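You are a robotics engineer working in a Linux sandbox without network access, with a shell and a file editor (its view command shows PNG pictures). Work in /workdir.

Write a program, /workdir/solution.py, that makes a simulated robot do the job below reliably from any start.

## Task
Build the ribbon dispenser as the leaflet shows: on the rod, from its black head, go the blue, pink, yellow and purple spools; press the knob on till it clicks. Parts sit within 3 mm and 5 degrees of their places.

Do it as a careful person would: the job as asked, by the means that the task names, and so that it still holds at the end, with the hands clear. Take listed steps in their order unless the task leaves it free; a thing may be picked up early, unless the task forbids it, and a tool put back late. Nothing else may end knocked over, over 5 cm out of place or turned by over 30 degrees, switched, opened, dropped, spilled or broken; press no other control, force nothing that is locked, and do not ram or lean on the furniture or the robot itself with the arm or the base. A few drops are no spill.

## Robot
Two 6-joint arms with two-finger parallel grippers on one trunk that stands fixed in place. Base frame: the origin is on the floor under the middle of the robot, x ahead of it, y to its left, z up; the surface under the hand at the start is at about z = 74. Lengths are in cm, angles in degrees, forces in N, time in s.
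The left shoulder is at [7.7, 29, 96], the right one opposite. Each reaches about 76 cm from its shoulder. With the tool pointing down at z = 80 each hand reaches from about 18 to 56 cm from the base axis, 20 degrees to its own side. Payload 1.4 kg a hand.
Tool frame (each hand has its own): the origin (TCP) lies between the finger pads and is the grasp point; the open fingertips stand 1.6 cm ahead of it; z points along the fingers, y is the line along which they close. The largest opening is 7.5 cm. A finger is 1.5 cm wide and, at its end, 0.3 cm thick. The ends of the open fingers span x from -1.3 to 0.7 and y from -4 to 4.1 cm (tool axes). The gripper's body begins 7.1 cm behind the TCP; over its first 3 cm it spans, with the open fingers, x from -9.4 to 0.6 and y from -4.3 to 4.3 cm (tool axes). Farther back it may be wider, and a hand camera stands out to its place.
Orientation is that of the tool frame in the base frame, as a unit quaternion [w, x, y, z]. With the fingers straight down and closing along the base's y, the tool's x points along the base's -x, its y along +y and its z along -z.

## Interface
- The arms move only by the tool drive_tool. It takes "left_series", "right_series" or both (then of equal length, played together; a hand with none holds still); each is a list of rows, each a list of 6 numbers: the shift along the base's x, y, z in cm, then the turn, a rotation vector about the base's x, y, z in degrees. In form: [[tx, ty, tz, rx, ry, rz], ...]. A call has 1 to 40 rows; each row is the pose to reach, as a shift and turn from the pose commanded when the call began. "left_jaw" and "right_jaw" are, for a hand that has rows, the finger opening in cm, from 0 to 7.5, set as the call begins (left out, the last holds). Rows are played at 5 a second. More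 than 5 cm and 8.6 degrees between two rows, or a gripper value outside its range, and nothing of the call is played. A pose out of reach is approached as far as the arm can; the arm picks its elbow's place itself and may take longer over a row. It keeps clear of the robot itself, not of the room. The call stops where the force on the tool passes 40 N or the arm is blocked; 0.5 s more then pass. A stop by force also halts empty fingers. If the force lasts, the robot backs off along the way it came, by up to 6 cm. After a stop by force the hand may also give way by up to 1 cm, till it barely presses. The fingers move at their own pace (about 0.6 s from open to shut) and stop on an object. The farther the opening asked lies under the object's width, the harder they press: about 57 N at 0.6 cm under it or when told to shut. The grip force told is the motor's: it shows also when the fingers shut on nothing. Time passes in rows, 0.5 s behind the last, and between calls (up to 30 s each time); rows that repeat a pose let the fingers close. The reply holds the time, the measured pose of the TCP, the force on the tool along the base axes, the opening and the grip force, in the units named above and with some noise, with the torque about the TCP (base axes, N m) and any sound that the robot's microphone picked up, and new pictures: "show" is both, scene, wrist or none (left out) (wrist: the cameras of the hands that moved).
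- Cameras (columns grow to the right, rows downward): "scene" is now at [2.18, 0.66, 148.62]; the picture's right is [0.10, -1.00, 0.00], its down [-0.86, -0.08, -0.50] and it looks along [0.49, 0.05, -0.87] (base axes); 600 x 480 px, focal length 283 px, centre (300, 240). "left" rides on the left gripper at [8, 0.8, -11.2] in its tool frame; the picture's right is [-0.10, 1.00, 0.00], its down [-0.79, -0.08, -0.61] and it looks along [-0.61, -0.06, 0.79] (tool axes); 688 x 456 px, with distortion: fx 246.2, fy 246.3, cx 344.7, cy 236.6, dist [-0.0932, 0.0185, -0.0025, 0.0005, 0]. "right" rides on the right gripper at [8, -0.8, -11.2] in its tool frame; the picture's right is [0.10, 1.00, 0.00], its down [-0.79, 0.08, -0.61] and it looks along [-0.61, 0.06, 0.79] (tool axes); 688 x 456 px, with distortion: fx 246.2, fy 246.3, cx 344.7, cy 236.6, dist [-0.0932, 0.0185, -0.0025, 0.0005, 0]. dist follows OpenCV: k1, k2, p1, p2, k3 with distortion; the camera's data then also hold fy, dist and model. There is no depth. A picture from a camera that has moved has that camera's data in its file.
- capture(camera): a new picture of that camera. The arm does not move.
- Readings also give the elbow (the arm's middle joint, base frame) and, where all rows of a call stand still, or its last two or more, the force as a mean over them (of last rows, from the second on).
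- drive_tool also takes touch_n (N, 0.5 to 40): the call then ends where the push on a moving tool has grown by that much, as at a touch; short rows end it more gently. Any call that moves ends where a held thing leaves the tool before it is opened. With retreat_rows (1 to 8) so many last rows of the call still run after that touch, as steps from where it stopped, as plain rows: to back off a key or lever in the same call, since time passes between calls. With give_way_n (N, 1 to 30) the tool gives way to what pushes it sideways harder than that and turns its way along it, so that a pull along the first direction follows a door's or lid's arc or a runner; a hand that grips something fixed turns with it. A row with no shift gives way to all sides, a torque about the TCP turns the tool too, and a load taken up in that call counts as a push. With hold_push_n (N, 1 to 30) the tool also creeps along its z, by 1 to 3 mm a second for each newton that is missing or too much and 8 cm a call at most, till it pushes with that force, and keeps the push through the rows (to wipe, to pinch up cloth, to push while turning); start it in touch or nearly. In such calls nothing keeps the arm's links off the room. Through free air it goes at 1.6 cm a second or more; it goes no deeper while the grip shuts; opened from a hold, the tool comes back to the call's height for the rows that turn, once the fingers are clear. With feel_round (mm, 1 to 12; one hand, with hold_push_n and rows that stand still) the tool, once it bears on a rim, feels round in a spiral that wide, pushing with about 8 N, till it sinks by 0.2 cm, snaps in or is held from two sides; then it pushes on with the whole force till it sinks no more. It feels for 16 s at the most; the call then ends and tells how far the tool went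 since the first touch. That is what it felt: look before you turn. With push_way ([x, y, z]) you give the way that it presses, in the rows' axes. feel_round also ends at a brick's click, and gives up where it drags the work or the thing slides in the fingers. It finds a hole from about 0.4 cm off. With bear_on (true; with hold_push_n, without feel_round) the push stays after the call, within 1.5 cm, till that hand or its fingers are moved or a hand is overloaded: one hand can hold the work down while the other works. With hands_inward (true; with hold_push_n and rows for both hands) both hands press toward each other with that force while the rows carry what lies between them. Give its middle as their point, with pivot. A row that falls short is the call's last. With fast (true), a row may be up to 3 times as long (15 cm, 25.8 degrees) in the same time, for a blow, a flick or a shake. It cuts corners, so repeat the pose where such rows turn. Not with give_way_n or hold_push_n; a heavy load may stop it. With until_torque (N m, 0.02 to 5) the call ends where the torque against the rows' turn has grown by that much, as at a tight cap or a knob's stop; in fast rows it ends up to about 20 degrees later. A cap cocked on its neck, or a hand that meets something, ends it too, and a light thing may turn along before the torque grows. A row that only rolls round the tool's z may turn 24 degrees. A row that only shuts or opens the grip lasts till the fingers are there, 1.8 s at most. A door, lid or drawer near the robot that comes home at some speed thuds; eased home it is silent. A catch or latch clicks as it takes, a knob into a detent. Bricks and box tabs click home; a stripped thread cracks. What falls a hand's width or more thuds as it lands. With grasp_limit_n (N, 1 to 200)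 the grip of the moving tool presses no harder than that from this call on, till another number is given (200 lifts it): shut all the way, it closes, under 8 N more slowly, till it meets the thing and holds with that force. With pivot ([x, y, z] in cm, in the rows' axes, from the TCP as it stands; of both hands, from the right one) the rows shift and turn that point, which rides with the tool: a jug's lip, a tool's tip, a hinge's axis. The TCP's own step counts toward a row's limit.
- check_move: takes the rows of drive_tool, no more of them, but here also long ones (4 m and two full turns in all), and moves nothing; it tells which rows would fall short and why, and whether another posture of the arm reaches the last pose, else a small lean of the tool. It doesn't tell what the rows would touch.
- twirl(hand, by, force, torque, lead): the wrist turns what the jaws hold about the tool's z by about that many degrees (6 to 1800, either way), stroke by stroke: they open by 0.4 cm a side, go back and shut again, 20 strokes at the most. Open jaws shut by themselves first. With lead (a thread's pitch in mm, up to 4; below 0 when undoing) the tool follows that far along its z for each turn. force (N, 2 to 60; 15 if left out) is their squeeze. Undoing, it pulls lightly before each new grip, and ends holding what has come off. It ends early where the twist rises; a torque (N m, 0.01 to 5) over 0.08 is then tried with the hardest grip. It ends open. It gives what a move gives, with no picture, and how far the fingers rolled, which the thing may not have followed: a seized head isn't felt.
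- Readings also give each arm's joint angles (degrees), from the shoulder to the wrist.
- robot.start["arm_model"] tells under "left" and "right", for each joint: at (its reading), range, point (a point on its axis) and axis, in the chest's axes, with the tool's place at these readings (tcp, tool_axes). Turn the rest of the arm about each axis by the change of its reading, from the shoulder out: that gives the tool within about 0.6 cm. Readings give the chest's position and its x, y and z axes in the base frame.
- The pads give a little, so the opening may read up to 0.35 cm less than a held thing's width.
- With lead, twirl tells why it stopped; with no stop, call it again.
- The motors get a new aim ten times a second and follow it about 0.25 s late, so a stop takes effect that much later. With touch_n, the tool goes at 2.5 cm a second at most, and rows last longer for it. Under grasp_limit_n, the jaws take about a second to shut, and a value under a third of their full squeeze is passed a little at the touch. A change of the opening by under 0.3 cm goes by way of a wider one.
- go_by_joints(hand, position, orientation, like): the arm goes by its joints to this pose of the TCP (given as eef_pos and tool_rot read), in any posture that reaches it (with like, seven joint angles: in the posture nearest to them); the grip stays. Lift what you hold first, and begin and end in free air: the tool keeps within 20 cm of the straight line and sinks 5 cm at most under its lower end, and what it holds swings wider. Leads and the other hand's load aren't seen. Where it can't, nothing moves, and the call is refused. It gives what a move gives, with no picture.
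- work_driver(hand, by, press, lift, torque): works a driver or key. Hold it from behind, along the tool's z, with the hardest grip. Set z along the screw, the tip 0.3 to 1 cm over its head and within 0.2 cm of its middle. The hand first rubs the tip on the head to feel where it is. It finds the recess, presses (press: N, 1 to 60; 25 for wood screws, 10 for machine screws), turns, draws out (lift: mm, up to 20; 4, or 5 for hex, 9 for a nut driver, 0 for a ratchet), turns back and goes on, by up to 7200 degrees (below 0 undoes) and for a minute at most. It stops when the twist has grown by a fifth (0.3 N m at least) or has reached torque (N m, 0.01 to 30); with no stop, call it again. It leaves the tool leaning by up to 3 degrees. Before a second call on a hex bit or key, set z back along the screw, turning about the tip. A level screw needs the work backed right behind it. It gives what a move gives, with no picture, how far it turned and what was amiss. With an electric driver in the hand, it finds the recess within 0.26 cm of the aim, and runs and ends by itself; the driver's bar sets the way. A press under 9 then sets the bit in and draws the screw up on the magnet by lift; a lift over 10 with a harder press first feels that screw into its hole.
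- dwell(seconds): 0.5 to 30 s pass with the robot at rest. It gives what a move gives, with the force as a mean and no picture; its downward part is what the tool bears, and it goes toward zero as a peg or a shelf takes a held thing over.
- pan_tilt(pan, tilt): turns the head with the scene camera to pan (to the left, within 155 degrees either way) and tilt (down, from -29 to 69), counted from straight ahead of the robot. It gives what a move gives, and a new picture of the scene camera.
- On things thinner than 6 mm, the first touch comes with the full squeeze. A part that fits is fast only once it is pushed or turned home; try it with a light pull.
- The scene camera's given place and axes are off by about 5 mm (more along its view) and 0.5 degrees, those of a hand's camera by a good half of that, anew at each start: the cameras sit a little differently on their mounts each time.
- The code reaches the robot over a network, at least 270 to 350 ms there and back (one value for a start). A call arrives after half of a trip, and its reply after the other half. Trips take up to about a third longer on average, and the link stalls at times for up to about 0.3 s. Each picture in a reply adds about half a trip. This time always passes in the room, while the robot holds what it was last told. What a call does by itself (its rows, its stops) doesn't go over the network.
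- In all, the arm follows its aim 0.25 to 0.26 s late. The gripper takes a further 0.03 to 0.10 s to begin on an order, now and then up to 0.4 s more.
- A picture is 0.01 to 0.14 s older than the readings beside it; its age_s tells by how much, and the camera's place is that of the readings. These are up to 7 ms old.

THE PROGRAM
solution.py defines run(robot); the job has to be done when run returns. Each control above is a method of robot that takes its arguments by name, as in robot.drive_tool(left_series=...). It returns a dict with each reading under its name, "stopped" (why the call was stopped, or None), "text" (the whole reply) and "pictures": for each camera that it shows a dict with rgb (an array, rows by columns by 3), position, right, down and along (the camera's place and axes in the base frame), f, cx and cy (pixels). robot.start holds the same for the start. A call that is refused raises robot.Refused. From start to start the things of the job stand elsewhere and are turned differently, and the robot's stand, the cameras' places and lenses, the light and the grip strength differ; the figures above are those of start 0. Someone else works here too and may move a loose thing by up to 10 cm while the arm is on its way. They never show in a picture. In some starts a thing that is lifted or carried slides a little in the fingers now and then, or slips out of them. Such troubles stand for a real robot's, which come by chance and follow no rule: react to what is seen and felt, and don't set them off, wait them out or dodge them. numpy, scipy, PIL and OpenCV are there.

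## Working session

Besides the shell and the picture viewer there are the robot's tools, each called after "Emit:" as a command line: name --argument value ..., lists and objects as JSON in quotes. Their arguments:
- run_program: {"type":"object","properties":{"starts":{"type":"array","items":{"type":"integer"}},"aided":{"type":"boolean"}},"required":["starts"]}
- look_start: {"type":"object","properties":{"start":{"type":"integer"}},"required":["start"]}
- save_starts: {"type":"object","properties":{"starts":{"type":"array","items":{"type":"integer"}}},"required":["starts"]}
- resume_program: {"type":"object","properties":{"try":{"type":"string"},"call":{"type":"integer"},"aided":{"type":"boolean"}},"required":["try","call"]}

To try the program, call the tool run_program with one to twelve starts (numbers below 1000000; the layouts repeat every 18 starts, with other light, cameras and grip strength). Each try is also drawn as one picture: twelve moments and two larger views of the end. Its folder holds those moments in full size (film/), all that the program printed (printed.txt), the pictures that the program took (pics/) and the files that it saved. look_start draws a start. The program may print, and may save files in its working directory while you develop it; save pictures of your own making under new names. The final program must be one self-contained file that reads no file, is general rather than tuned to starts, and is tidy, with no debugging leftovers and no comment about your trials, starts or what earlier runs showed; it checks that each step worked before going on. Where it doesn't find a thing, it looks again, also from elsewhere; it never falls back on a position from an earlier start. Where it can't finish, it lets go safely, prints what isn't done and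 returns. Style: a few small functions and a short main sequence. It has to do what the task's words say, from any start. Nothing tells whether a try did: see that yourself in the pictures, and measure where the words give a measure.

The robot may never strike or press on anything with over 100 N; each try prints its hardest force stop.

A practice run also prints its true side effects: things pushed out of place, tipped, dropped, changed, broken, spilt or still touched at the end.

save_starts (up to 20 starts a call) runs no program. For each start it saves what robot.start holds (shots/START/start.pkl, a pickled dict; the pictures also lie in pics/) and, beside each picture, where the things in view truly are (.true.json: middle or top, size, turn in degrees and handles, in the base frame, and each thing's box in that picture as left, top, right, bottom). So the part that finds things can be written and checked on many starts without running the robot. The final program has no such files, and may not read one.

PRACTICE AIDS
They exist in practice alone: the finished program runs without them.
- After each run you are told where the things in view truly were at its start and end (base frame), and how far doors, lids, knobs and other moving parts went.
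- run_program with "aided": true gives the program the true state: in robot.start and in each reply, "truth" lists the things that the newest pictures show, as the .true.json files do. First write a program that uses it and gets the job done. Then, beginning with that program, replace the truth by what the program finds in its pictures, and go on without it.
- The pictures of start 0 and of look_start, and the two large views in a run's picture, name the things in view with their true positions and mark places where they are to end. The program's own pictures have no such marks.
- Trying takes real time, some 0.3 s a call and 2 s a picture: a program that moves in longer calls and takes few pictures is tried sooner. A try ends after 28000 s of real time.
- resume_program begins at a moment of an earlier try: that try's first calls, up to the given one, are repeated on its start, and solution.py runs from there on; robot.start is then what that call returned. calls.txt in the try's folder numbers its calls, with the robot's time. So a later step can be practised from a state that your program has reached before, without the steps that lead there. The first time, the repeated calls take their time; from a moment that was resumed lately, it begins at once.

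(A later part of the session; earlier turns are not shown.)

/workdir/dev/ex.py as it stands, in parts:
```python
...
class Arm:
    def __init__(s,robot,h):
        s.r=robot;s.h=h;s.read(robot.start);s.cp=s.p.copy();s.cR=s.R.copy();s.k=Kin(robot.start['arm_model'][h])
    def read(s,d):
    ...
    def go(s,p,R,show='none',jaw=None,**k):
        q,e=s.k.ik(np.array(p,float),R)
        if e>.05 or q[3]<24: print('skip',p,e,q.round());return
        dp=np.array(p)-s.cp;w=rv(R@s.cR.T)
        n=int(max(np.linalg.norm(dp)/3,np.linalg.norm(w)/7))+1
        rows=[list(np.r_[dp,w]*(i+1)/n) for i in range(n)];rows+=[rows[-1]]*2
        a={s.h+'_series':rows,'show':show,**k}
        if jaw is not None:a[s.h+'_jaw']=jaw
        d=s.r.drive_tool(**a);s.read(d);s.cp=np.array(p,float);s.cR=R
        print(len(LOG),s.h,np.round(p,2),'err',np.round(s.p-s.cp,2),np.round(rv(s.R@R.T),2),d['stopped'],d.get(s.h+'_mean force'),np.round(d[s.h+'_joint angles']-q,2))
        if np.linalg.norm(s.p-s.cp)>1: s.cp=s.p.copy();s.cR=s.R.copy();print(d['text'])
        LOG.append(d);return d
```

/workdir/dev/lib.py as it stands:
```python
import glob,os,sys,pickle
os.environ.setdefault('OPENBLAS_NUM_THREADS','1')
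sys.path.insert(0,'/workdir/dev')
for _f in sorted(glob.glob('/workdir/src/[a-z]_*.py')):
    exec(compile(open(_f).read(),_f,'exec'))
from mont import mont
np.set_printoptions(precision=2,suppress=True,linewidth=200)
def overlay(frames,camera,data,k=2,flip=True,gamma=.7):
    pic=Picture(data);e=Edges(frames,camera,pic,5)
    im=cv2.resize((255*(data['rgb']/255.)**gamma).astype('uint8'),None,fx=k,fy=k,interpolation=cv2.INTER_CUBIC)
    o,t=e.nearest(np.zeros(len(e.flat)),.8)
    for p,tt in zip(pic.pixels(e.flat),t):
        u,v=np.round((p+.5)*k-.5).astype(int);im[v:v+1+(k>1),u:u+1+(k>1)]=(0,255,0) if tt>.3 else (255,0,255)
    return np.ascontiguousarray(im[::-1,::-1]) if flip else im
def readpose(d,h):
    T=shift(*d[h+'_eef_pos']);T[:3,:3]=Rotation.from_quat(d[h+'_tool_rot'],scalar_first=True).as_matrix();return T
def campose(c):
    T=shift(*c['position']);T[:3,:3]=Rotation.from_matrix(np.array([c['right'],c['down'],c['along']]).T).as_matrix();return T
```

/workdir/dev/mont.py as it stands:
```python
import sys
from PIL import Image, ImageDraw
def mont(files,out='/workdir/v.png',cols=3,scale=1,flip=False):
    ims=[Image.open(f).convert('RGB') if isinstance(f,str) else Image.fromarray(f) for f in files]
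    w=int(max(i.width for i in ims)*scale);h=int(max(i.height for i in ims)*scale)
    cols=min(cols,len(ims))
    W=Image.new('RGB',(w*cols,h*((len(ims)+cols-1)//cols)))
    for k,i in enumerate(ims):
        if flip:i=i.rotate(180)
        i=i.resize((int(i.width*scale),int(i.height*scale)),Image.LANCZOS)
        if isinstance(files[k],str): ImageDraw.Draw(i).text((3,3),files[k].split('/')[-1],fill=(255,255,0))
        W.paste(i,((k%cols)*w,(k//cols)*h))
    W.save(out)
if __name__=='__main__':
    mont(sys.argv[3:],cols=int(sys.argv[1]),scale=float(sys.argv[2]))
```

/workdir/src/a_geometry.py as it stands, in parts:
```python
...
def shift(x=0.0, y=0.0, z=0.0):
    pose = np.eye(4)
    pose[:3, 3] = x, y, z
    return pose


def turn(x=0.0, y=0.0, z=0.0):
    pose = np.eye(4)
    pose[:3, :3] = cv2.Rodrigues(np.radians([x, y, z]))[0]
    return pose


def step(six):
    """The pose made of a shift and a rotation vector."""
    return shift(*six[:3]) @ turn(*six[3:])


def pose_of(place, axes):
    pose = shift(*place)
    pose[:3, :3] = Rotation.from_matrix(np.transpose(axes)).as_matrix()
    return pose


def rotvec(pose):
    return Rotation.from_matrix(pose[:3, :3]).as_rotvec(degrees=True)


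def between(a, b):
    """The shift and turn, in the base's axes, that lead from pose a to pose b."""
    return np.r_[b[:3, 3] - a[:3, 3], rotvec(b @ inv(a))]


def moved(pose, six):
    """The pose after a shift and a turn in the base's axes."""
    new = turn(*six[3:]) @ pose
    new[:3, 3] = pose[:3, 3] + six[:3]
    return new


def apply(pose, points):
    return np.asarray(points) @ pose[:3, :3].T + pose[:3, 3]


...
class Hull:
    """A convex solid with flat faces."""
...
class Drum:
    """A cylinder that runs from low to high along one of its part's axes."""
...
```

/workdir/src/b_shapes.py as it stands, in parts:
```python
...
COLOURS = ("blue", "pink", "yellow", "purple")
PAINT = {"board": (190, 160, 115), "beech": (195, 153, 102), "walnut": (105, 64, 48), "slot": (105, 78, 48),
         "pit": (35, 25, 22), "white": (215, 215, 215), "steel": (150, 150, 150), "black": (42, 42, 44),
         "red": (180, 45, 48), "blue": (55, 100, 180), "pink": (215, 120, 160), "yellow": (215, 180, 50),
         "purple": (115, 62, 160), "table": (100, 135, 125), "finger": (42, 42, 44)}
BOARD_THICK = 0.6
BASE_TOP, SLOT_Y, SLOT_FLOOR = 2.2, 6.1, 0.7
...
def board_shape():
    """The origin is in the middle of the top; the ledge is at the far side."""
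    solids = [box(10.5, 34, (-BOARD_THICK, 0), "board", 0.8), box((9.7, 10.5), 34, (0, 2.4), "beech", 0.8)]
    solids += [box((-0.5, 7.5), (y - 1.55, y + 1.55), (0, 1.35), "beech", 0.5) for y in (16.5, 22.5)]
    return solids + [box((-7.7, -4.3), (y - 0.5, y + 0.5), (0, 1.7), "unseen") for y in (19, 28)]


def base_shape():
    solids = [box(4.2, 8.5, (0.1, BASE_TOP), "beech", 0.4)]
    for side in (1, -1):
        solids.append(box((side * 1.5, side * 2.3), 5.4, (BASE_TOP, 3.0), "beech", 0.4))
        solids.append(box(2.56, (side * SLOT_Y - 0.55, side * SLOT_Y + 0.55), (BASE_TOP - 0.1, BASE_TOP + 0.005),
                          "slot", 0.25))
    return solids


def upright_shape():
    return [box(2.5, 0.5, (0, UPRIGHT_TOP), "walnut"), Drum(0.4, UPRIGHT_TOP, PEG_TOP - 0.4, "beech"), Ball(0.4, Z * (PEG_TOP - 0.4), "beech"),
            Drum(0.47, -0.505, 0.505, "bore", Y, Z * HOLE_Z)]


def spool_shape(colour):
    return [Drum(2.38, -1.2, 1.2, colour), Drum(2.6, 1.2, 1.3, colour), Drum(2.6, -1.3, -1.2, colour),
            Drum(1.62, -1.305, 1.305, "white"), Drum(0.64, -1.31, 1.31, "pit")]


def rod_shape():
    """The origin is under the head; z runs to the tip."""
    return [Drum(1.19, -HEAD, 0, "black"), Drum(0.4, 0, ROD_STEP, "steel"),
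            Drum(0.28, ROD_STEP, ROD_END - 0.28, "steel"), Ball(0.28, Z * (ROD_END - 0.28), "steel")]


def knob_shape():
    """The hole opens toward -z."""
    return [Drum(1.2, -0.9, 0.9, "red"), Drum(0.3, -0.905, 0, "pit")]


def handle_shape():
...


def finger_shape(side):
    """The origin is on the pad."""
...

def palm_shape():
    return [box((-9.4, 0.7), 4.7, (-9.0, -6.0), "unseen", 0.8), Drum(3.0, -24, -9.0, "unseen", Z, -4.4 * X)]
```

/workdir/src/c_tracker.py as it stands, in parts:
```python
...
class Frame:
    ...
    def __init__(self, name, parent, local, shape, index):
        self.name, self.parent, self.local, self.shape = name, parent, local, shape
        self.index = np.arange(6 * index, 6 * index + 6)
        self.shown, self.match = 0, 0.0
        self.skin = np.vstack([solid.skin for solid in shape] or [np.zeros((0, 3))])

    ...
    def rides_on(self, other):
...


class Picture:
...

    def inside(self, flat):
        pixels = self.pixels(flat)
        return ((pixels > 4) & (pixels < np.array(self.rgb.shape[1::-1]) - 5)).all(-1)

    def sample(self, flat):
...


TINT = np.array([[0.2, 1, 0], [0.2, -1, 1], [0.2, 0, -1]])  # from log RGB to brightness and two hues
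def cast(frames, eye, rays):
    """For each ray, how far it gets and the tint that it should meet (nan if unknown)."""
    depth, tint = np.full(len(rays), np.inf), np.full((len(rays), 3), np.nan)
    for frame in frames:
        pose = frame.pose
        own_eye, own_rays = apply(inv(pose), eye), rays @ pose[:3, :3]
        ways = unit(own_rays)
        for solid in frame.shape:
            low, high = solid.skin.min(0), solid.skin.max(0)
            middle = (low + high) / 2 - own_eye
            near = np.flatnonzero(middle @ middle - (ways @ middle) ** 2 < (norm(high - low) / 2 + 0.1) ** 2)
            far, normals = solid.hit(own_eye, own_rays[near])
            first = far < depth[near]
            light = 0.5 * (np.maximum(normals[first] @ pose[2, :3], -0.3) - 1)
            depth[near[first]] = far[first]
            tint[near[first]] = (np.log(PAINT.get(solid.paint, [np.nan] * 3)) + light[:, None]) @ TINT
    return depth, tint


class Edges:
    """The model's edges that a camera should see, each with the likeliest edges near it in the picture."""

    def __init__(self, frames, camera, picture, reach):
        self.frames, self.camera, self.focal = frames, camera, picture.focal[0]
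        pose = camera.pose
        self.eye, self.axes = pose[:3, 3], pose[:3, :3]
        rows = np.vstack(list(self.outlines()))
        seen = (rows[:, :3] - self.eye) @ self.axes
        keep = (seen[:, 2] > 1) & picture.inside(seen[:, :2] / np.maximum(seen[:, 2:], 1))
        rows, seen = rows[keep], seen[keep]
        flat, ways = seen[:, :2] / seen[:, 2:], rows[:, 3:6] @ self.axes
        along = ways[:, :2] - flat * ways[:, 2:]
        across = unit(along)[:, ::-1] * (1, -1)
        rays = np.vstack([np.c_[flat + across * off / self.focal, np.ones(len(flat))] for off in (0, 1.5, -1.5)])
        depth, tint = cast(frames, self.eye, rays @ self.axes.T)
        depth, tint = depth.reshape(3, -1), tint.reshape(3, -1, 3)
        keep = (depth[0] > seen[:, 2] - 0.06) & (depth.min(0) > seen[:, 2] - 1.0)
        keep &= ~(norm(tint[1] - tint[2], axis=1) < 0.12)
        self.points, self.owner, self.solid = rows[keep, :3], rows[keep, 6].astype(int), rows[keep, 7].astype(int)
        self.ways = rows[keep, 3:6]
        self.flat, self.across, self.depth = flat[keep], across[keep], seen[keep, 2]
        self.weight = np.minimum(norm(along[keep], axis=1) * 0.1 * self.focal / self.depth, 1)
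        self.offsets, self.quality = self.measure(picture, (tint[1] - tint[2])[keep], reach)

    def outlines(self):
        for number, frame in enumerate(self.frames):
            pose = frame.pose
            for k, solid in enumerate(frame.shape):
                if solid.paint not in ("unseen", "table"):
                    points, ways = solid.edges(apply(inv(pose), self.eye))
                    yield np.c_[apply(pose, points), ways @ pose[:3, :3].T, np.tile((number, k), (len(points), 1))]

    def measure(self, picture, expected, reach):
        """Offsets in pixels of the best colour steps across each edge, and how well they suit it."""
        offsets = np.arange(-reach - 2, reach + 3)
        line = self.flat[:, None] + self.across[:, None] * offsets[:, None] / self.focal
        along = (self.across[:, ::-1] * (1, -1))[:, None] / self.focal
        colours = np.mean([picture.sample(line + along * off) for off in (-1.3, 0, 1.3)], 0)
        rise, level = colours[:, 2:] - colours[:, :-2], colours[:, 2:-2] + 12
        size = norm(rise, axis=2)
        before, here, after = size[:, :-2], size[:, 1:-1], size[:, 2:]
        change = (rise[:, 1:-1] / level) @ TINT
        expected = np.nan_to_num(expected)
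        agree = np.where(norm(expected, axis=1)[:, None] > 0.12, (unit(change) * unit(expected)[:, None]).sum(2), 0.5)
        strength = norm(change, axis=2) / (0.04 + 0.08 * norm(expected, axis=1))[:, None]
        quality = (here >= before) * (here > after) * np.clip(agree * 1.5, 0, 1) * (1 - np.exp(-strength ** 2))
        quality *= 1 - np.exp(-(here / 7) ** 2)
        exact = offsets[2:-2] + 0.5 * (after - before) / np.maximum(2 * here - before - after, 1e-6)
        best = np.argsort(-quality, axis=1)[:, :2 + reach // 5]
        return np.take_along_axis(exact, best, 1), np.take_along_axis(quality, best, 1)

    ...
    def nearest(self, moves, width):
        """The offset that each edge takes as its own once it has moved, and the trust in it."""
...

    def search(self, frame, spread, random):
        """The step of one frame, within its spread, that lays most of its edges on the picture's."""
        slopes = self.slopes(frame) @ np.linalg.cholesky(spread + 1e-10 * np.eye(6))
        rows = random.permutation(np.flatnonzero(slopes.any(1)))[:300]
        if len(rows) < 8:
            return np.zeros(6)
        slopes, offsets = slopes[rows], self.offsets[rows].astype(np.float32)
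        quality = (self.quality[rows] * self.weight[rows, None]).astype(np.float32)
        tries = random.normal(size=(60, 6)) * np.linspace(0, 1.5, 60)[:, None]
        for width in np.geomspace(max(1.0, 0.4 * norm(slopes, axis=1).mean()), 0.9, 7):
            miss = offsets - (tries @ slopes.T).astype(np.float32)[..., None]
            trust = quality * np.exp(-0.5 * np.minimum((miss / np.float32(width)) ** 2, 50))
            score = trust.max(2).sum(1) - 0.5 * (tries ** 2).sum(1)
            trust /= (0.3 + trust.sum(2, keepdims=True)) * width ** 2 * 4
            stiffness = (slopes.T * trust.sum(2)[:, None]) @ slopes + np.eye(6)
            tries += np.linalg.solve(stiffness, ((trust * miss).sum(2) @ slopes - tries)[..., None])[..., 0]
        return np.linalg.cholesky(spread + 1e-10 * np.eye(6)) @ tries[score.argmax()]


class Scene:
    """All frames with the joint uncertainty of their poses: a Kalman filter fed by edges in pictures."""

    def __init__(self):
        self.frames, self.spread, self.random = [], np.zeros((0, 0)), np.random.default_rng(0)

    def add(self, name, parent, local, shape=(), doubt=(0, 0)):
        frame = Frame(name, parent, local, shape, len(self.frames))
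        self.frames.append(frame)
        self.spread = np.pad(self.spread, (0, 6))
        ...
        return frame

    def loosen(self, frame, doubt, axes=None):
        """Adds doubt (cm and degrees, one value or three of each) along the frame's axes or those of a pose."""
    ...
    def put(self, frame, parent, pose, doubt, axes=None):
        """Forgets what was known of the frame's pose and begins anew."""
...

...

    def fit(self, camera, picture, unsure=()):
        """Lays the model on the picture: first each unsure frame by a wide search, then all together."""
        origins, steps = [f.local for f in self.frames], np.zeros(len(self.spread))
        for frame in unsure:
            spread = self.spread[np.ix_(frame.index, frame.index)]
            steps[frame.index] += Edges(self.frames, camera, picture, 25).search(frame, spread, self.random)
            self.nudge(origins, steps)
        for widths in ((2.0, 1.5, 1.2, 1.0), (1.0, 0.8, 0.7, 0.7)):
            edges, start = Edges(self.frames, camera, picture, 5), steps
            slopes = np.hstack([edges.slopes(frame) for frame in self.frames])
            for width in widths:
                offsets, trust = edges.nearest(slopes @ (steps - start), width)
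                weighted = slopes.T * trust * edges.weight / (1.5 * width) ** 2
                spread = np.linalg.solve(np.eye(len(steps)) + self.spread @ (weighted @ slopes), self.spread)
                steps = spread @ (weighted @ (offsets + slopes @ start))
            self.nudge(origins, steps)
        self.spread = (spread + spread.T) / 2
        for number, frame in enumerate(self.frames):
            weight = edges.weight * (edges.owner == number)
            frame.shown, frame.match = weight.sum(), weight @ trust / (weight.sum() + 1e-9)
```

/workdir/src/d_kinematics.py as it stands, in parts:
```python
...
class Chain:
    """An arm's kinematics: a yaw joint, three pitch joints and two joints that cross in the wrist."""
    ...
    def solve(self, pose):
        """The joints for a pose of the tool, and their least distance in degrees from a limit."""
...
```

```bash
cd /workdir
python3 - <<'E'
s=open('/workdir/src/b_shapes.py').read()
a=s.index('def palm_shape')
s=s[:a]+'''def palm_shape(camera):
    """The gripper's body and motor, and the camera on its stalk."""
    cube = np.array(list(itertools.product((-1, 1), repeat=3)))
    stalk = np.vstack([apply(camera, -0.8 * Z) + 0.5 * cube, (-2, 0, -13) + 0.5 * cube])
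    return [box((-9.4, 0.7), 4.7, (-9.6, -6.6), "unseen", 1.0), Drum(3.0, -20, -9.6, "unseen", Z, -4.4 * X),
            box((-2.4, 0.7), 4.7, (-6.6, -6.0), "unseen", 1.0),
            Hull(apply(camera, 1.3 * (cube - 0.6 * Z)), "air", 1.3), Hull(stalk, "air", 1.0)]


def surroundings_shape():
    """The table, and the room behind and beside the board that is left to other things."""
    behind = [(x, y, z) for x, z in ((12, 0), (20, 28), (40, 0), (40, 28)) for y in (-60, 60)]
    return [box(40, 70, (-5, -BOARD_THICK), "unseen", 20), Hull(behind, "air", 20),
            box(25, (38, 70), (-1, 5), "air", 20), box(25, (-70, -38), (-1, 5), "air", 20)]
'''
s=s.replace('''    solids = [box(4.2, 8.5, (0.1, BASE_TOP)''','''    solids = [box(4.2, 8.5, (0.15, BASE_TOP)''')
s=s.replace('for y in (16.5, 22.5)]','for y in HOLDER_YS]').replace('BOARD_THICK = 0.6','BOARD_THICK, HOLDER_X, HOLDER_YS = 0.6, 3.5, (16.5, 22.5)').replace('box((-0.5, 7.5), (y','box((HOLDER_X - 4, HOLDER_X + 4), (y')
open('/workdir/src/b_shapes.py','w').write(s)
s=open('/workdir/src/c_tracker.py').read()
s=s.replace('''        for solid in frame.shape:
            low''','''        for solid in (solid for solid in frame.shape if solid.paint != "air"):
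            low''').replace('("unseen", "table")','("unseen", "air")')
s=s.replace('''    def inside(self, flat):
        pixels = self.pixels(flat)
''','''    def inside(self, flat):
        pixels = self.pixels(np.clip(flat, -3, 3))
''')
open('/workdir/src/c_tracker.py','w').write(s)
E
cat > src/e_arm.py <<'E'
class Trouble(Exception):
    """A step went wrong and may be tried again."""


STICTION = np.array([0.2, 0.35, -0.45, 0.5, 0.5, 0.5])  # how far each joint may rest off its command
DOWN = turn(0, 180)


class Arm:
    """One arm. It takes true poses, and learns from its camera how they differ from its readings."""

    def __init__(self, job, side):
        start, scene = job.robot.start, job.scene
        self.job, self.side, self.sign = job, side, 1 if side == "left" else -1
        self.chain = Chain(start["arm_model"][side], pose_of(start["chest position"], start["chest axes"]))
        self.aim = self.pose_in(start)
        mount = inv(self.aim) @ camera_pose(start["pictures"][side])
        self.reading = scene.add("reading", None, self.aim)
        self.tool = scene.add(side + " hand", self.reading, np.eye(4), palm_shape(mount), (0.7, 2.5))
        self.camera = scene.add("camera", self.tool, mount, doubt=(0.22, 0.3))
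        self.fingers = [scene.add("finger", self.tool, np.eye(4), finger_shape(s)) for s in (1, -1)]
        self.held, self.lessons, self.weights, self.leftover = None, [], np.zeros(21), np.zeros(6)
        self.width = self.force = None
        self.read(start)

    def pose_in(self, reply):
        w, *xyz = reply[self.side + "_tool_rot"]
        return pose_of(reply[self.side + "_eef_pos"], Rotation.from_quat([*xyz, w]).as_matrix().T)

    def read(self, reply):
        before, self.reading.local = self.reading.local, self.pose_in(reply)
        self.tool.local = inv(self.reading.local) @ moved(self.reading.local, self.error(self.reading.local))
        way = between(before, self.reading.local)
        way = min(norm(way[:3]) + 0.3 * norm(way[3:]), 15)
        self.job.scene.loosen(self.tool, (0.04 + 0.02 * way, 0.15 + 0.05 * way))
        self.width = reply[self.side + "_width"]
        self.force = np.array(reply.get(self.side + "_mean force", reply[self.side + "_ft_force"]))
        for finger, side in zip(self.fingers, (1, -1)):
            finger.local = shift(y=side * self.width / 2)

    def causes(self, reading):
        """How joint offsets, sag, and offsets at the tool and at the shoulder would displace the tool."""
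        slopes = self.chain.slopes(self.chain.nearest(reading))
        lever = reading[:3, :3] @ (-4.4, 0, -11)
        load = (np.degrees(slopes[2]) + np.cross(slopes[3:].T, lever)[:, 2]) * (0, 0.03, 0.03, 0.07, 0.07, 0)
        at_tool = np.vstack([reading[:3, :3], np.zeros((3, 3))])
        return np.hstack([1.5 * slopes, slopes * load, 0.4 * at_tool, np.diag([0.9, 0.9, 0.5, 0.3, 0.3, 0.3])])

    def error(self, reading):
        return self.causes(reading) @ self.weights + self.leftover

    def learn(self):
        """Takes in where the last picture has shown the tool to be."""
        causes, error = self.causes(self.reading.pose), between(self.reading.pose, self.tool.pose)
        self.lessons = [old for old in self.lessons if norm(old[0] - causes) > 0.4] + [(causes, error)]
        noise = np.array([0.1, 0.1, 0.1, 0.25, 0.25, 0.25])
        rows = np.vstack([c / noise[:, None] for c, _ in self.lessons])
        wanted = np.hstack([e / noise for _, e in self.lessons])
        self.weights = np.linalg.solve(rows.T @ rows + np.eye(rows.shape[1]), rows.T @ wanted)
        self.leftover = error - causes @ self.weights

    def command(self, pose):
        """The reading at which the tool truly has this pose."""
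        return moved(pose, -self.error(moved(pose, -self.error(pose))))

    def reach(self, pose):
        """Degrees left to the nearest joint limit."""
        margin = self.chain.solve(pose)[1]
        return self.chain.solve(moved(pose, -self.error(pose)))[1] if abs(margin) < 15 else margin

    def play(self, commands, jaw=None, **options):
        """Drives through the commands, and tells whether something has stopped the arm."""
        if jaw is not None:
            options[self.side + "_jaw"] = float(np.clip(jaw, 0, 7.5))
        for first in range(0, len(commands), 40):
            chunk = commands[first:first + 40]
            options[self.side + "_series"] = [between(self.aim, command).tolist() for command in chunk]
            stopped = self.job.call("drive_tool", **options)["stopped"]
            self.aim = self.reading.pose if stopped or "hold_push_n" in options else chunk[-1]
            self.check_hold()
            if stopped:
                return True
        return False

    def check_hold(self):
        if self.held and self.width < self.held.pinched - 0.45:
            part = self.let_go()
            self.job.lose(part)
            raise Trouble(f"the {part.name} slipped out of the fingers")

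    def let_go(self, parent=None, doubt=(0.1, 1.5)):
        part, self.held = self.held, None
        self.job.scene.put(part, parent or self.job.board, part.pose, doubt)
        return part

    def line(self, goal, pace):
        """Commands along the straight way to the goal, so many cm apart."""
        way = between(self.aim, self.command(goal))
        count = int(max(norm(way[:3]), norm(way[3:]) / 2.7) / pace) + 1
        return [moved(self.aim, way * (k + 1) / count) for k in range(count)]

    def quiver(self, commands, sizes):
        """Shakes the commands by about the joints' stiction, so that the joints come to the middle of it."""
        shake = self.chain.slopes(self.chain.nearest(commands[-1])) @ STICTION
        return [moved(command, shake * size * (-1) ** k) for k, (command, size) in enumerate(zip(commands, sizes))]

    def move(self, goal, pace=1.0, exact=False, jaw=None):
        commands = self.line(goal, pace)
        if exact:
            commands += self.quiver(commands[-1:] * 10, np.r_[np.linspace(1.7, 0.5, 9), 0])
        if self.play(commands + commands[-1:], jaw):
            raise Trouble(f"the {self.side} arm was stopped")

    def grip(self, jaw, **options):
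        self.play([self.aim] * 3, jaw, **options)

    def travel(self, goal, jaw=None, ignore=()):
        """Goes to the goal by the lowest way that is clear."""
        width = max(self.width, jaw or 0)
        ends = [self.job.room(self, pose, width, ignore) for pose in (self.tool.pose, goal)]
        needed, ways = min(2.5, *ends) - 0.3, []
        lowest = min(self.tool.place[2], goal[2, 3])
        for height in np.arange(lowest, max(lowest + 1, self.job.board.place[2] + 24), 2.5):
            commands = self.way_over(goal, height)
            errors = np.linspace(self.error(self.aim), self.error(commands[-1]), len(commands))
            room = min(self.job.room(self, moved(c, e), width, ignore) for c, e in zip(commands, errors))
            ways.append((room, commands))
            if room >= needed:
                break
        commands = max(ways, key=lambda way: way[0])[1]
        if self.play(commands + commands[-1:], jaw):
            raise Trouble(f"the {self.side} arm was stopped")
        off = between(self.aim, self.reading.pose)
        if norm(off[:3]) > 0.6 or norm(off[3:]) > 1.8:
            self.aim = self.reading.pose

    def way_over(self, goal, height):
        """Commands that go up to the height, across by the joints, and down to the goal."""
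        def column(pose):
            rise = max(height - pose[2, 3], 0)
            return [self.chain.nearest(shift(z=z) @ pose) for z in np.linspace(0, rise, int(rise / 1.5) + 2)]

        stops, commands = column(self.aim) + column(self.command(goal))[::-1], []
        for a, b in zip(stops, stops[1:]):
            speeds = [self.chain.slopes(joints) @ (b - a) for joints in (a, (a + b) / 2, b)]
            count = int(max(max(norm(s[:3]) / 2.2, norm(s[3:]) / 6.5) for s in speeds) + 0.99)
            commands += [self.chain.pose(joints) for joints in np.linspace(a, b, count + 1)[1:]]
        return commands or [self.aim]

    def park(self):
        """Takes the hand to its own side, out of the scene camera's view of the board."""
        goal = shift(*self.chain.points[0][:2] + (19, 13 * self.sign), self.chain.points[1][2]) @ turn(y=-10) @ DOWN
        if norm(self.tool.place - goal[:3, 3]) > 4:
            self.travel(goal)


def camera_pose(data):
    return pose_of(data["position"], [data["right"], data["down"], data["along"]])
E
cat > src/f_job.py <<'E'
# ---------------------------------------------------------------- knowing where things are

def spins(degrees):
    return [turn(z=z) for z in np.arange(0, 360, degrees)]


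ROUND = spins(7.5)
HALF_TURN = spins(180)
NOWHERE = shift(z=-1000)
RESTING = ((0.4, 0.4, 0.05), (1, 1, 4))  # the doubt about a thing that lies on a level surface


class Job:
    """The robot, and what it knows of the kit."""

    def __init__(self, robot):
        self.robot, self.scene, self.sounds, self.pictures = robot, Scene(), [], {}
        self.floor = self.scene.add("floor", None, np.eye(4))
        self.head = self.scene.add("head", None, np.eye(4))
        self.camera = self.scene.add("camera", self.head, np.eye(4), doubt=((0.3, 0.3, 0.7), 0.4))
        self.board = self.scene.add("board", self.floor, NOWHERE, board_shape())
        self.around = self.scene.add("surroundings", self.board, np.eye(4), surroundings_shape())
        self.base = self.scene.add("base", self.floor, NOWHERE, base_shape())
        flat, on_side = np.eye(4), turn(90)
        self.uprights = [self.part("upright", upright_shape(), HALF_TURN, [on_side, flat]) for _ in HOLDER_YS]
        either_face = ROUND + [turn(180) @ spin for spin in ROUND]
        self.spools = [self.part(c + " spool", spool_shape(c), either_face, [flat, on_side]) for c in COLOURS]
        self.rod = self.part("rod", rod_shape(), ROUND, [turn(93.5)])
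        self.knob = self.part("knob", knob_shape(), ROUND, [flat, turn(180), on_side])
        either_face = HALF_TURN + [turn(180) @ spin for spin in HALF_TURN]
        self.handle = self.part("handle", handle_shape(), either_face, [flat, turn(y=90)])
        self.parts = [*self.uprights, *self.spools, self.rod, self.knob, self.handle]
        self.arms = self.left, self.right = Arm(self, "left"), Arm(self, "right")

    def part(self, name, shape, twins, rests):
        """A loose part, with the turns that leave it looking the same and the ways in which it can lie."""
        part = self.scene.add(name, self.floor, NOWHERE, shape)
        part.twins, part.rests = twins, rests
        return part

    def call(self, control, **arguments):
        reply = getattr(self.robot, control)(**arguments)
        self.sounds += [line for line in reply["text"].splitlines() if "sound" in line or "heard" in line]
        if "left_eef_pos" in reply:
            for arm in self.arms:
                arm.read(reply)
        return reply

    def other(self, arm):
        return self.right if arm is self.left else self.left

    def lose(self, part):
        self.scene.put(part, self.floor, NOWHERE, (0, 0))

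    def is_lost(self, part):
        return part.parent is self.floor

    def look(self, arm, *unsure):
        """Takes a picture with the hand's camera and fits the model to it."""
        picture = Picture(self.call("capture", camera=arm.side)["pictures"][arm.side])
        self.pictures[arm.camera] = picture
        self.scene.loosen(self.base, ((0.02, 0.02, 0), (0, 0, 0.1)))
        for part in self.parts:
            self.scene.loosen(part, (0.01, 0.15))
        self.scene.fit(arm.camera, picture, [arm.tool, *unsure])
        for each in self.arms:
            each.leftover += between(each.reading.pose, each.tool.pose) - each.error(each.reading.pose)
        arm.learn()

    def overview(self, pan=None, tilt=58):
        """Takes a picture with the scene camera, the hands out of its way."""
        for arm in self.arms:
            arm.park()
        pan = np.degrees(np.arctan2(*self.board.place[1::-1])) if pan is None else pan
        data = self.call("pan_tilt", pan=float(pan), tilt=tilt)["pictures"]["scene"]
        self.head.local, self.pictures[self.camera] = camera_pose(data), Picture(data)
        self.scene.loosen(self.camera, (0.1, 0.1))

    def room(self, arm, pose, width, ignore=()):
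        """The hand's least distance from other things, as a multiple of what its errors call for."""
        pieces = [(arm.tool, pose)] + [(f, pose @ shift(y=s * width / 2)) for f, s in zip(arm.fingers, (1, -1))]
        if arm.held and arm.held not in ignore:
            pieces.append((arm.held, pose @ arm.held.local))
        skin, least = np.vstack([apply(at, piece.skin) for piece, at in pieces]), 4.0
        for thing in self.scene.frames:
            if thing.shape and thing not in ignore and not thing.rides_on(arm.tool):
                care = 2 if thing.rides_on(self.other(arm).tool) else 1
                least = min(least, gap(thing, thing.pose, skin, pose) / care)
                points = apply(thing.pose, thing.skin)
                points = points[((points > skin.min(0) - 2) & (points < skin.max(0) + 2)).all(1)]
                if len(points):
                    least = min(least, *(gap(piece, at, points, pose) / care for piece, at in pieces))
        return least


def gap(thing, pose, points, tool):
    """The points' least distance from a thing; one unit is 1.5 mm at the TCP and more away from it."""
    own = apply(inv(pose), points)
    near = ((own > thing.skin.min(0) - 3) & (own < thing.skin.max(0) + 3)).all(1)
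    if not near.any():
        return np.inf
    distance = np.min([solid.distance(own[near]) for solid in thing.shape], 0)
    return (distance / (0.12 + 0.035 * norm(points[near] - tool[:3, 3], axis=1))).min()


def plan_view(job, camera, plane, size, cell):
    """The camera's last picture as laid on a plane: colours, and the place of each cell."""
    ticks = [np.arange(-half, half + cell / 2, cell) for half in size]
    places = apply(plane, np.stack([*np.meshgrid(*ticks, indexing="ij"), np.zeros(list(map(len, ticks)))], -1))
    seen = apply(inv(camera.pose), places)
    flat, picture = seen[..., :2] / np.maximum(seen[..., 2:], 0.1), job.pictures[camera]
    return np.where(picture.inside(flat)[..., None], picture.sample(np.clip(flat, -3, 3)), np.nan), places


def likeness(colours, paint, cast_by=0):
    """How much each colour looks like the paint, from 0 to 1."""
    tint = np.log(PAINT[paint]) @ TINT
    off = np.log(colours + 2) @ TINT - cast_by - tint
    return np.nan_to_num(np.exp(-0.5 * (off[..., 0] / 0.35) ** 2
                                - 0.5 * (norm(off[..., 1:], axis=-1) / (0.1 + 0.22 * norm(tint[1:]))) ** 2))


def find_board(job):
    """Looks for a wooden oblong of the board's size on the table."""
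    for pan, tilt in ((0, 58), (25, 55), (-25, 55), (0, 42)):
        job.overview(pan, tilt)
        guesses = []
        for yaw in range(-45, 46, 3):
            colours, places = plan_view(job, job.camera, shift(45, 0, 74 + BOARD_THICK) @ turn(z=yaw), (45, 80), 0.5)
            wood = (likeness(colours, "board") > 0.3).astype(np.float32)
            inner, outer = (cv2.boxFilter(wood, -1, (137 + rim, 43 + rim), normalize=False) for rim in (0, 12))
            score = 2 * inner - outer
            guesses.append((score.max(), shift(*places.reshape(-1, 3)[score.argmax()]) @ turn(z=yaw)))
        job.scene.put(job.board, job.floor, max(guesses, key=lambda g: g[0])[1], ((1.5, 1.5, 0), (0, 0, 3)))
        job.scene.fit(job.camera, job.pictures[job.camera], [job.board, job.camera])
        if job.board.match > 0.4:
            return
        job.lose(job.board)
    raise Trouble("the board was not found")


def base_guesses(job, camera):
    """Places on the board with two dark slots, as far apart as the base's."""
    slots = np.zeros((27, 81), np.float32)
    for column in (9, 71):
        slots[:, column - 8:column + 9], slots[:, column - 2:column + 3] = 1 / 12, -1 / 5
    guesses = []
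    for yaw in range(-88, 90, 4):
        colours, places = plan_view(job, camera, job.board.pose @ shift(z=BASE_TOP) @ turn(z=yaw), (32, 32), 0.2)
        light = np.nan_to_num(np.log(colours.mean(-1) + 2), nan=5).astype(np.float32)
        score = np.minimum(*(cv2.filter2D(light, -1, slots * half) for half in (np.arange(81) < 40, np.arange(81) > 40)))
        score *= cv2.blur((likeness(colours, "beech") > 0.2).astype(np.float32), (85, 43)) > 0.8
        guesses.append((score.max(), pose_of(places.reshape(-1, 3)[score.argmax()] - BASE_TOP * Z,
                                             (job.board.pose @ turn(z=yaw))[:3, :3].T)))
    return [pose for _, pose in sorted(guesses, key=lambda g: -g[0])[:4]]


def blobs(job, camera, part):
    """The middles of the patches of the part's colour, on and round the board, that no other thing explains."""
    colours, places = plan_view(job, camera, job.board.pose @ shift(-7, 0, 1), (21, 46), 0.2)
    wood = np.log(colours[likeness(colours, "board") > 0.3] + 2)
    cast_by = (np.median(wood, 0) - np.log(PAINT["board"])) @ TINT if len(wood) else 0
    paint = part.shape[0].paint
    rivals = [likeness(colours, other, cast_by) for other in PAINT if other not in (paint, "pit", "finger")]
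    mask = likeness(colours, paint, cast_by) > np.maximum(np.max(rivals, 0), 0.1)
    others = [f for f in job.scene.frames if f not in (part, job.board, job.around, job.base)]
    mask[mask] = np.isinf(cast(others, camera.place, places[mask] - camera.place)[0])
    count, labels = cv2.connectedComponents(cv2.morphologyEx(mask.astype(np.uint8), cv2.MORPH_OPEN, np.ones((4, 4))))
    sides = np.sort(np.ptp(part.shape[0].skin, axis=0))
    patches = sorted((places[labels == k] for k in range(1, count)),
                     key=lambda patch: abs(np.log(len(patch) * 0.04 / (sides[1] * sides[2] * 1.2))))
    return [patch.mean(0) for patch in patches[:3]]


def rested(job, part, pose):
    """The pose raised or lowered till the part rests on what is under it."""
    points = apply(pose, part.skin)
    above = points.mean(0) + 1000 * Z
    far = cast([job.around, job.board, job.base], above, points - above)[0]
    return shift(z=((far - 1) * (points[:, 2] - above[2])).max(initial=-5)) @ pose


def part_guesses(job, camera, part):
    """Poses that the part may have: in the board's holders, or lying where its colour shows."""
    guesses = []
    if part in job.uprights:
        taken = [other.place for other in job.uprights if other is not part]
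        guesses = [pose for pose in (job.board.pose @ shift(HOLDER_X, y, 0.2) for y in HOLDER_YS)
                   if norm(taken - pose[:3, 3]) > 2]
    if part is job.rod:
        guesses = [job.board.pose @ shift(-5.9, 29.5, 2.0) @ turn(90)]
    middle = shift(*-part.shape[0].skin.mean(0))
    for place, rest in itertools.product(blobs(job, camera, part), part.rests):
        yaws = [np.eye(4)] if len(part.twins) > 4 and abs(rest[2, 2]) > 0.9 else spins(15)
        guesses += [rested(job, part, shift(*place) @ yaw @ rest @ middle) for yaw in yaws]
    return guesses


def spot(job, camera, part):
    """Looks for the part in the camera's last picture, and tells whether it is there."""
    scene, picture, before = job.scene, job.pictures[camera], (part.parent, part.pose)
    job.lose(part)
    guesses = base_guesses(job, camera) if part is job.base else part_guesses(job, camera, part)
    for keep, doubt in ((6, RESTING), (1, RESTING)):
        scored = []
        for pose in guesses:
            scene.put(part, job.board, pose, doubt, shift(*apply(pose, part.skin.mean(0))))
            scored.append((scene.try_out(part, camera, picture), part.pose))
        guesses = [pose for _, pose in sorted(scored, key=lambda s: -s[0])[:keep]]
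    if guesses:
        scene.put(part, job.board, guesses[0], RESTING, shift(*apply(guesses[0], part.skin.mean(0))))
        if scene.try_out(part, camera, picture) > 0:
            return True
    scene.put(part, *before, RESTING)
    return False


def survey(job):
    """Finds the board and all that lies on it, and lets each hand see how its readings are off."""
    find_board(job)
    for thing in [job.base, *job.parts]:
        spot(job, job.camera, thing)
    job.scene.fit(job.camera, job.pictures[job.camera])
    for arm in job.arms:
        for y, yaw in ((20, 0), (8, 50)):
            watch(job, arm, apply(job.board.pose, (0, y * arm.sign, 0)), -yaw * arm.sign, 50, 27)
            job.look(arm)
            job.scene.fit(arm.camera, job.pictures[arm.camera], [job.base, *job.parts])
        arm.park()


# ---------------------------------------------------------------- choosing poses

def best_pose(job, arm, options, width, ignore=(), sweep=(np.eye(4),)):
    """Of the (cost, pose, ...) options, the best that the arm reaches with room to spare; None if there is none."""
    reached = []
    for cost, pose, *rest in options:
        margin = min(arm.reach(move @ pose) for move in sweep) if pose[2, 2] < -0.3 else -1
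        if margin > 1:
            reached.append((cost + 3 * np.exp(-margin / 4), pose, *rest))
    best = None
    for cost, pose, *rest in sorted(reached, key=lambda option: option[0]):
        if best and cost >= best[0]:
            break
        room = min(job.room(arm, move @ pose, width, ignore) for move in sweep)
        cost += 6 * np.exp(-1.5 * room)
        if room > 0.2 and (not best or cost < best[0]):
            best = (cost, pose, *rest)
    return best


def watch(job, arm, place, yaw, dip, distance):
    """Takes the hand's camera to where it sees the place, about from that way and that far."""
    options = []
    for turned, dipped, farther in itertools.product(range(-45, 46, 15), (-10, 0, 10, 20), (0, 3, 6, 10, 16)):
        view = turn(z=yaw + turned) @ turn(y=90 + dip + dipped) @ turn(z=90)
        camera = shift(*place) @ view @ shift(z=-distance - farther) @ turn(-14)
        options.append((abs(turned) / 30 + abs(dipped) / 25 + farther / 6, camera @ inv(arm.camera.local)))
    best = best_pose(job, arm, options, 7.5, sweep=(np.eye(4), shift(z=-1)))
    if not best:
        raise Trouble(f"the {arm.side} hand has no place to look from")
    arm.travel(best[1], jaw=7.5)
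E
python3 - <<'E'
s=open('/workdir/src/c_tracker.py').read()
s=s.replace('''    def __init__(self, frames, camera, picture, reach):
''','''    def __init__(self, frames, camera, picture, reach, only=None):
''').replace('np.vstack(list(self.outlines()))','np.vstack(list(self.outlines(only)))').replace('''    def outlines(self):
        for number, frame in enumerate(self.frames):
''','''    def outlines(self, only):
        """Rows of point, direction and owner; with only, of the frames that it moves against the camera."""
        for number, frame in enumerate(self.frames):
            if only and frame.rides_on(only) == self.camera.rides_on(only):
                continue
''').replace('Edges(self.frames, camera, picture, 25).search','Edges(self.frames, camera, picture, 25, frame).search')
s=s.replace('''        offsets = np.arange(-reach - 2, reach + 3)
''','''        if not len(self.flat):
            return np.zeros((2, 0, 1))
        offsets = np.arange(-reach - 2, reach + 3)
''')
s=s.replace('''    def fit(self, camera''','''    def try_out(self, frame, camera, picture):
        """Shifts the frame alone onto the picture; the score is above 0 if enough of its edges are there."""
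        spread = self.spread[np.ix_(frame.index, frame.index)]
        found = Edges(self.frames, camera, picture, 12, frame).search(frame, spread, self.random, 12)
        frame.local = frame.local @ step(found)
        edges = Edges(self.frames, camera, picture, 3, frame)
        return edges.weight @ (edges.nearest(np.zeros(len(edges.flat)), 0.8)[1] - 0.3)

    def fit(self, camera''')
s=s.replace('def search(self, frame, spread, random):','def search(self, frame, spread, random, count=60):').replace('size=(60, 6)) * np.linspace(0, 1.5, 60)','size=(count, 6)) * np.linspace(0, 1.5, count)')
s=s.replace('''        self.shown, self.match = 0, 0.0
''','''        self.shown, self.match = 0, 0.0  # how much edge the last picture should show, and the share found
        self.twins, self.rests, self.pinched = [], [], 0.0
''')
open('/workdir/src/c_tracker.py','w').write(s)
E
cat > dev/dbg.py <<'E'
"""dev hooks: logging, overlays, checkpoints"""
import lib,time,copy
from lib import *
ST={'n':0,'t':0,'cpu':time.process_time()}
_call=Job.call
def call(self,control,**a):
    r=_call(self,control,**a);ST['n']+=1;ST['t']=r.get('time',ST['t'])
    if r.get('truth'):ST['truth']=r['truth']
    if r.get('pictures'):ST['pic']=r['pictures']
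    extra=[l for l in r['text'].splitlines() if not l.startswith(('left','right','time','chest','head','pictures','truth'))]
    if extra:print(f"  [{ST['n']}]",control,str(extra)[:260])
    return r
Job.call=call
def snap(job,name):
    r,job.robot=job.robot,None;p,job.pictures=job.pictures,{}
    pickle.dump((job,ST['n']),open(name,'wb'));job.robot=r;job.pictures=p
def lite(job):
    return [(job.scene.frames.index(f.parent) if f.parent else None,f.local.copy()) for f in job.scene.frames],job.scene.spread.astype('float32')
def save(job,cam,data,tag):
    im=overlay(job.scene.frames,cam,data,flip=tag!='scene')
    cv2.imwrite(f"o{ST['n']:04d}_{tag}.jpg",im[...,::-1],[cv2.IMWRITE_JPEG_QUALITY,88,cv2.IMWRITE_JPEG_SAMPLING_FACTOR,cv2.IMWRITE_JPEG_SAMPLING_FACTOR_444])
_look=Job.look
def look(self,arm,*u):
    before=arm.tool.pose;st=lite(self)
    try:_look(self,arm,*u)
    finally:
        save(self,arm.camera,ST['pic'][arm.side],arm.side)
        pickle.dump((st,lite(self)[0],arm.side,[self.scene.frames.index(f) for f in u],ST['pic'][arm.side],ST.get('truth')),open(f"l{ST['n']:04d}.pkl",'wb'))
        print(f"  [{ST['n']}] look {arm.side[0]}",between(before,arm.tool.pose),' '.join(f'{f.name[:4]} {f.shown:.0f}/{f.match:.2f}' for f in [self.board,self.base,*u]))
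Job.look=look
def rel(job,f,ref=None):
    T=inv((ref or job.base).pose)@f.pose;return np.r_[T[:3,3],rotvec(T)]
def resume(robot,path):
    job,ST['n']=pickle.load(open(path,'rb'));job.robot=robot
    return job
E
cat > solution.py <<'E'
import sys; sys.path.insert(0,'/workdir/dev')
from dbg import *
def run(robot):
    job=Job(robot)
    survey(job)
    print(job.board.place,rotvec(job.board.pose),time.process_time())
    for f in [job.base]+job.parts:print(f.name,rel(job,f,job.board))
    snap(job,'survey.pkl')
E
cat > /tmp/a.py <<'E'
import sys; sys.path.insert(0,'/workdir/dev')
from dbg import *
class R:pass
out=[]
for s in (5,14,11,3):
    r=R();r.start=pickle.load(open(f'/workdir/shots/{s}/start.pkl','rb'));r.pan_tilt=lambda **k:r.start
    job=Job(r);Arm.park=lambda s:None
    t=time.time();find_board(job);print(s,job.board.place,rotvec(job.board.pose),job.board.match,time.time()-t)
    for f in [job.base]+job.parts:
        t=time.time();ok=spot(job,job.camera,f);f.t=time.time()-t
    job.scene.fit(job.camera, job.pictures[job.camera])
    for f in [job.base]+job.parts:print(' ',f.name,rel(job,f,job.board),'%.0f %.2f %.1fs'%(f.shown,f.match,f.t))
    out.append(overlay(job.scene.frames,job.camera,r.start['pictures']['scene'],3,False)[450:1000,400:1400])
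mont(out,cols=2)
E
python3 /tmp/a.py
```

```text
5 [51.93  6.   74.6 ] [-0.    0.    0.01] 0.7060997109001671 0.48360776901245117
  base [ 3.53 -0.07  0.01  0.18 -0.8   0.37] 90 0.86 1.4s
  upright [ 3.56 22.55  0.2  -0.26 -0.03  0.47] 27 0.70 2.6s
  upright [ 3.53 16.48  0.2   0.02  0.14 -1.23] 27 0.60 2.7s
  blue spool [  4.51 -25.07   1.32   0.1    0.01  -0.  ] 41 0.93 0.7s
  pink spool [ -4.03 -16.14   1.3   -0.04  -0.13  -0.01] 42 0.93 1.2s
  yellow spool [  4.53 -16.09   1.32   0.04   0.02  -0.01] 40 0.93 0.7s
  purple spool [ -4.08 -25.12   1.32   0.16   0.37   0.01] 43 0.94 0.6s
  rod [-6.   29.39  1.99 89.89  0.75  0.75] 59 0.46 0.6s
  knob [ -6.06 -10.11   0.9    0.02  -0.04  -0.01] 11 0.84 0.8s
  handle [-6.43  1.86  0.99 -0.43 89.41  0.3 ] 67 0.68 2.8s
14 [52.13  5.68 74.6 ] [-0.    0.    0.23] 0.6923584213131678 0.4197843074798584
  base [ 3.49 -0.07  0.01  0.06 -1.09  0.09] 115 0.87 1.3s
  upright [ 3.53 22.5   0.2  -0.2   0.04 -0.23] 28 0.69 2.5s
  upright [ 3.46 16.43  0.2  -0.13 -0.13 -0.38] 28 0.62 2.5s
  blue spool [  4.45 -25.09   1.32   0.05  -0.03  -0.22] 42 0.85 0.7s
  pink spool [ -4.13 -16.12   1.3   -0.    -0.26  -0.23] 46 0.93 1.4s
  yellow spool [  4.12 -15.61   2.59  53.04  90.58  90.01] 37 0.33 0.6s
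  purple spool [ -4.18 -25.11   1.32   0.07   0.17  -0.2 ] 45 0.93 0.6s
  rod [-5.97 29.48  1.94 89.5   0.58  0.59] 66 0.42 0.6s
  knob [-6.34 -9.87  1.2  90.03  0.21  0.21] 13 0.77 0.8s
  handle [  -6.12    5.61    0.61   -1.09    0.81 -179.82] 75 0.47 2.4s
11 [47.51 10.09 74.6 ] [-0.   -0.    0.25] 0.7064943621980111 0.41637492179870605
  base [ 3.46  0.03  0.    0.29 -0.9  -0.05] 66 0.95 1.2s
  upright [ 3.67 22.75  0.2  -0.04 -0.03  0.37] 25 0.69 2.4s
  upright [ 3.63 16.67  0.2  -0.18 -0.14 -0.89] 24 0.63 2.5s
  blue spool [  4.45 -25.08   1.32   0.07  -0.05  -0.24] 35 0.88 0.6s
  pink spool [ -4.2  -25.05   1.3    0.03  -0.05  -0.25] 37 0.94 1.0s
  yellow spool [  4.45 -16.03   1.33   0.03   0.09  -0.24] 35 0.84 0.6s
  purple spool [  -47.58    -9.84 -1074.6      0.       0.      -0.27] 3 0.00 0.1s
  rod [-6.07 29.31  2.03 90.27  1.    1.  ] 52 0.50 0.6s
  knob [-6.4  -9.93  1.19 69.32 69.   69.14] 13 0.70 0.8s
  handle [  -6.5     4.78    1.   -127.2    -0.98  127.25] 55 0.48 2.5s
3 [47.06  0.83 74.6 ] [-0.    0.   -0.06] 0.6634198903342382 0.446958065032959
  base [ 3.47 -0.09  0.   -0.13 -1.39  0.12] 57 0.89 1.2s
  upright [ 3.43 16.42  0.2   0.25  0.1  -4.17] 22 0.51 2.4s
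  upright [-10.24   6.12   2.49  65.33  74.94  75.41] 35 0.39 2.6s
  blue spool [  4.37 -25.1    1.32   0.04  -0.01   0.08] 33 0.74 0.6s
  pink spool [ -4.19 -16.12   1.3    0.04  -0.04   0.06] 34 0.91 1.4s
  yellow spool [  4.48 -16.12   1.3    0.11  -0.22   0.08] 32 0.69 1.0s
  purple spool [ -4.24 -25.1    1.32   0.07   0.09   0.09] 35 0.85 0.6s
  rod [-5.85 29.44  1.97 89.77  0.84  0.84] 48 0.48 1.3s
  knob [-15.85   5.02   0.6   89.51  11.52  11.51] 9 0.66 0.8s
  handle [  -6.62    1.99    1.   -127.2     0.32  127.08] 26 0.82 1.7s
```

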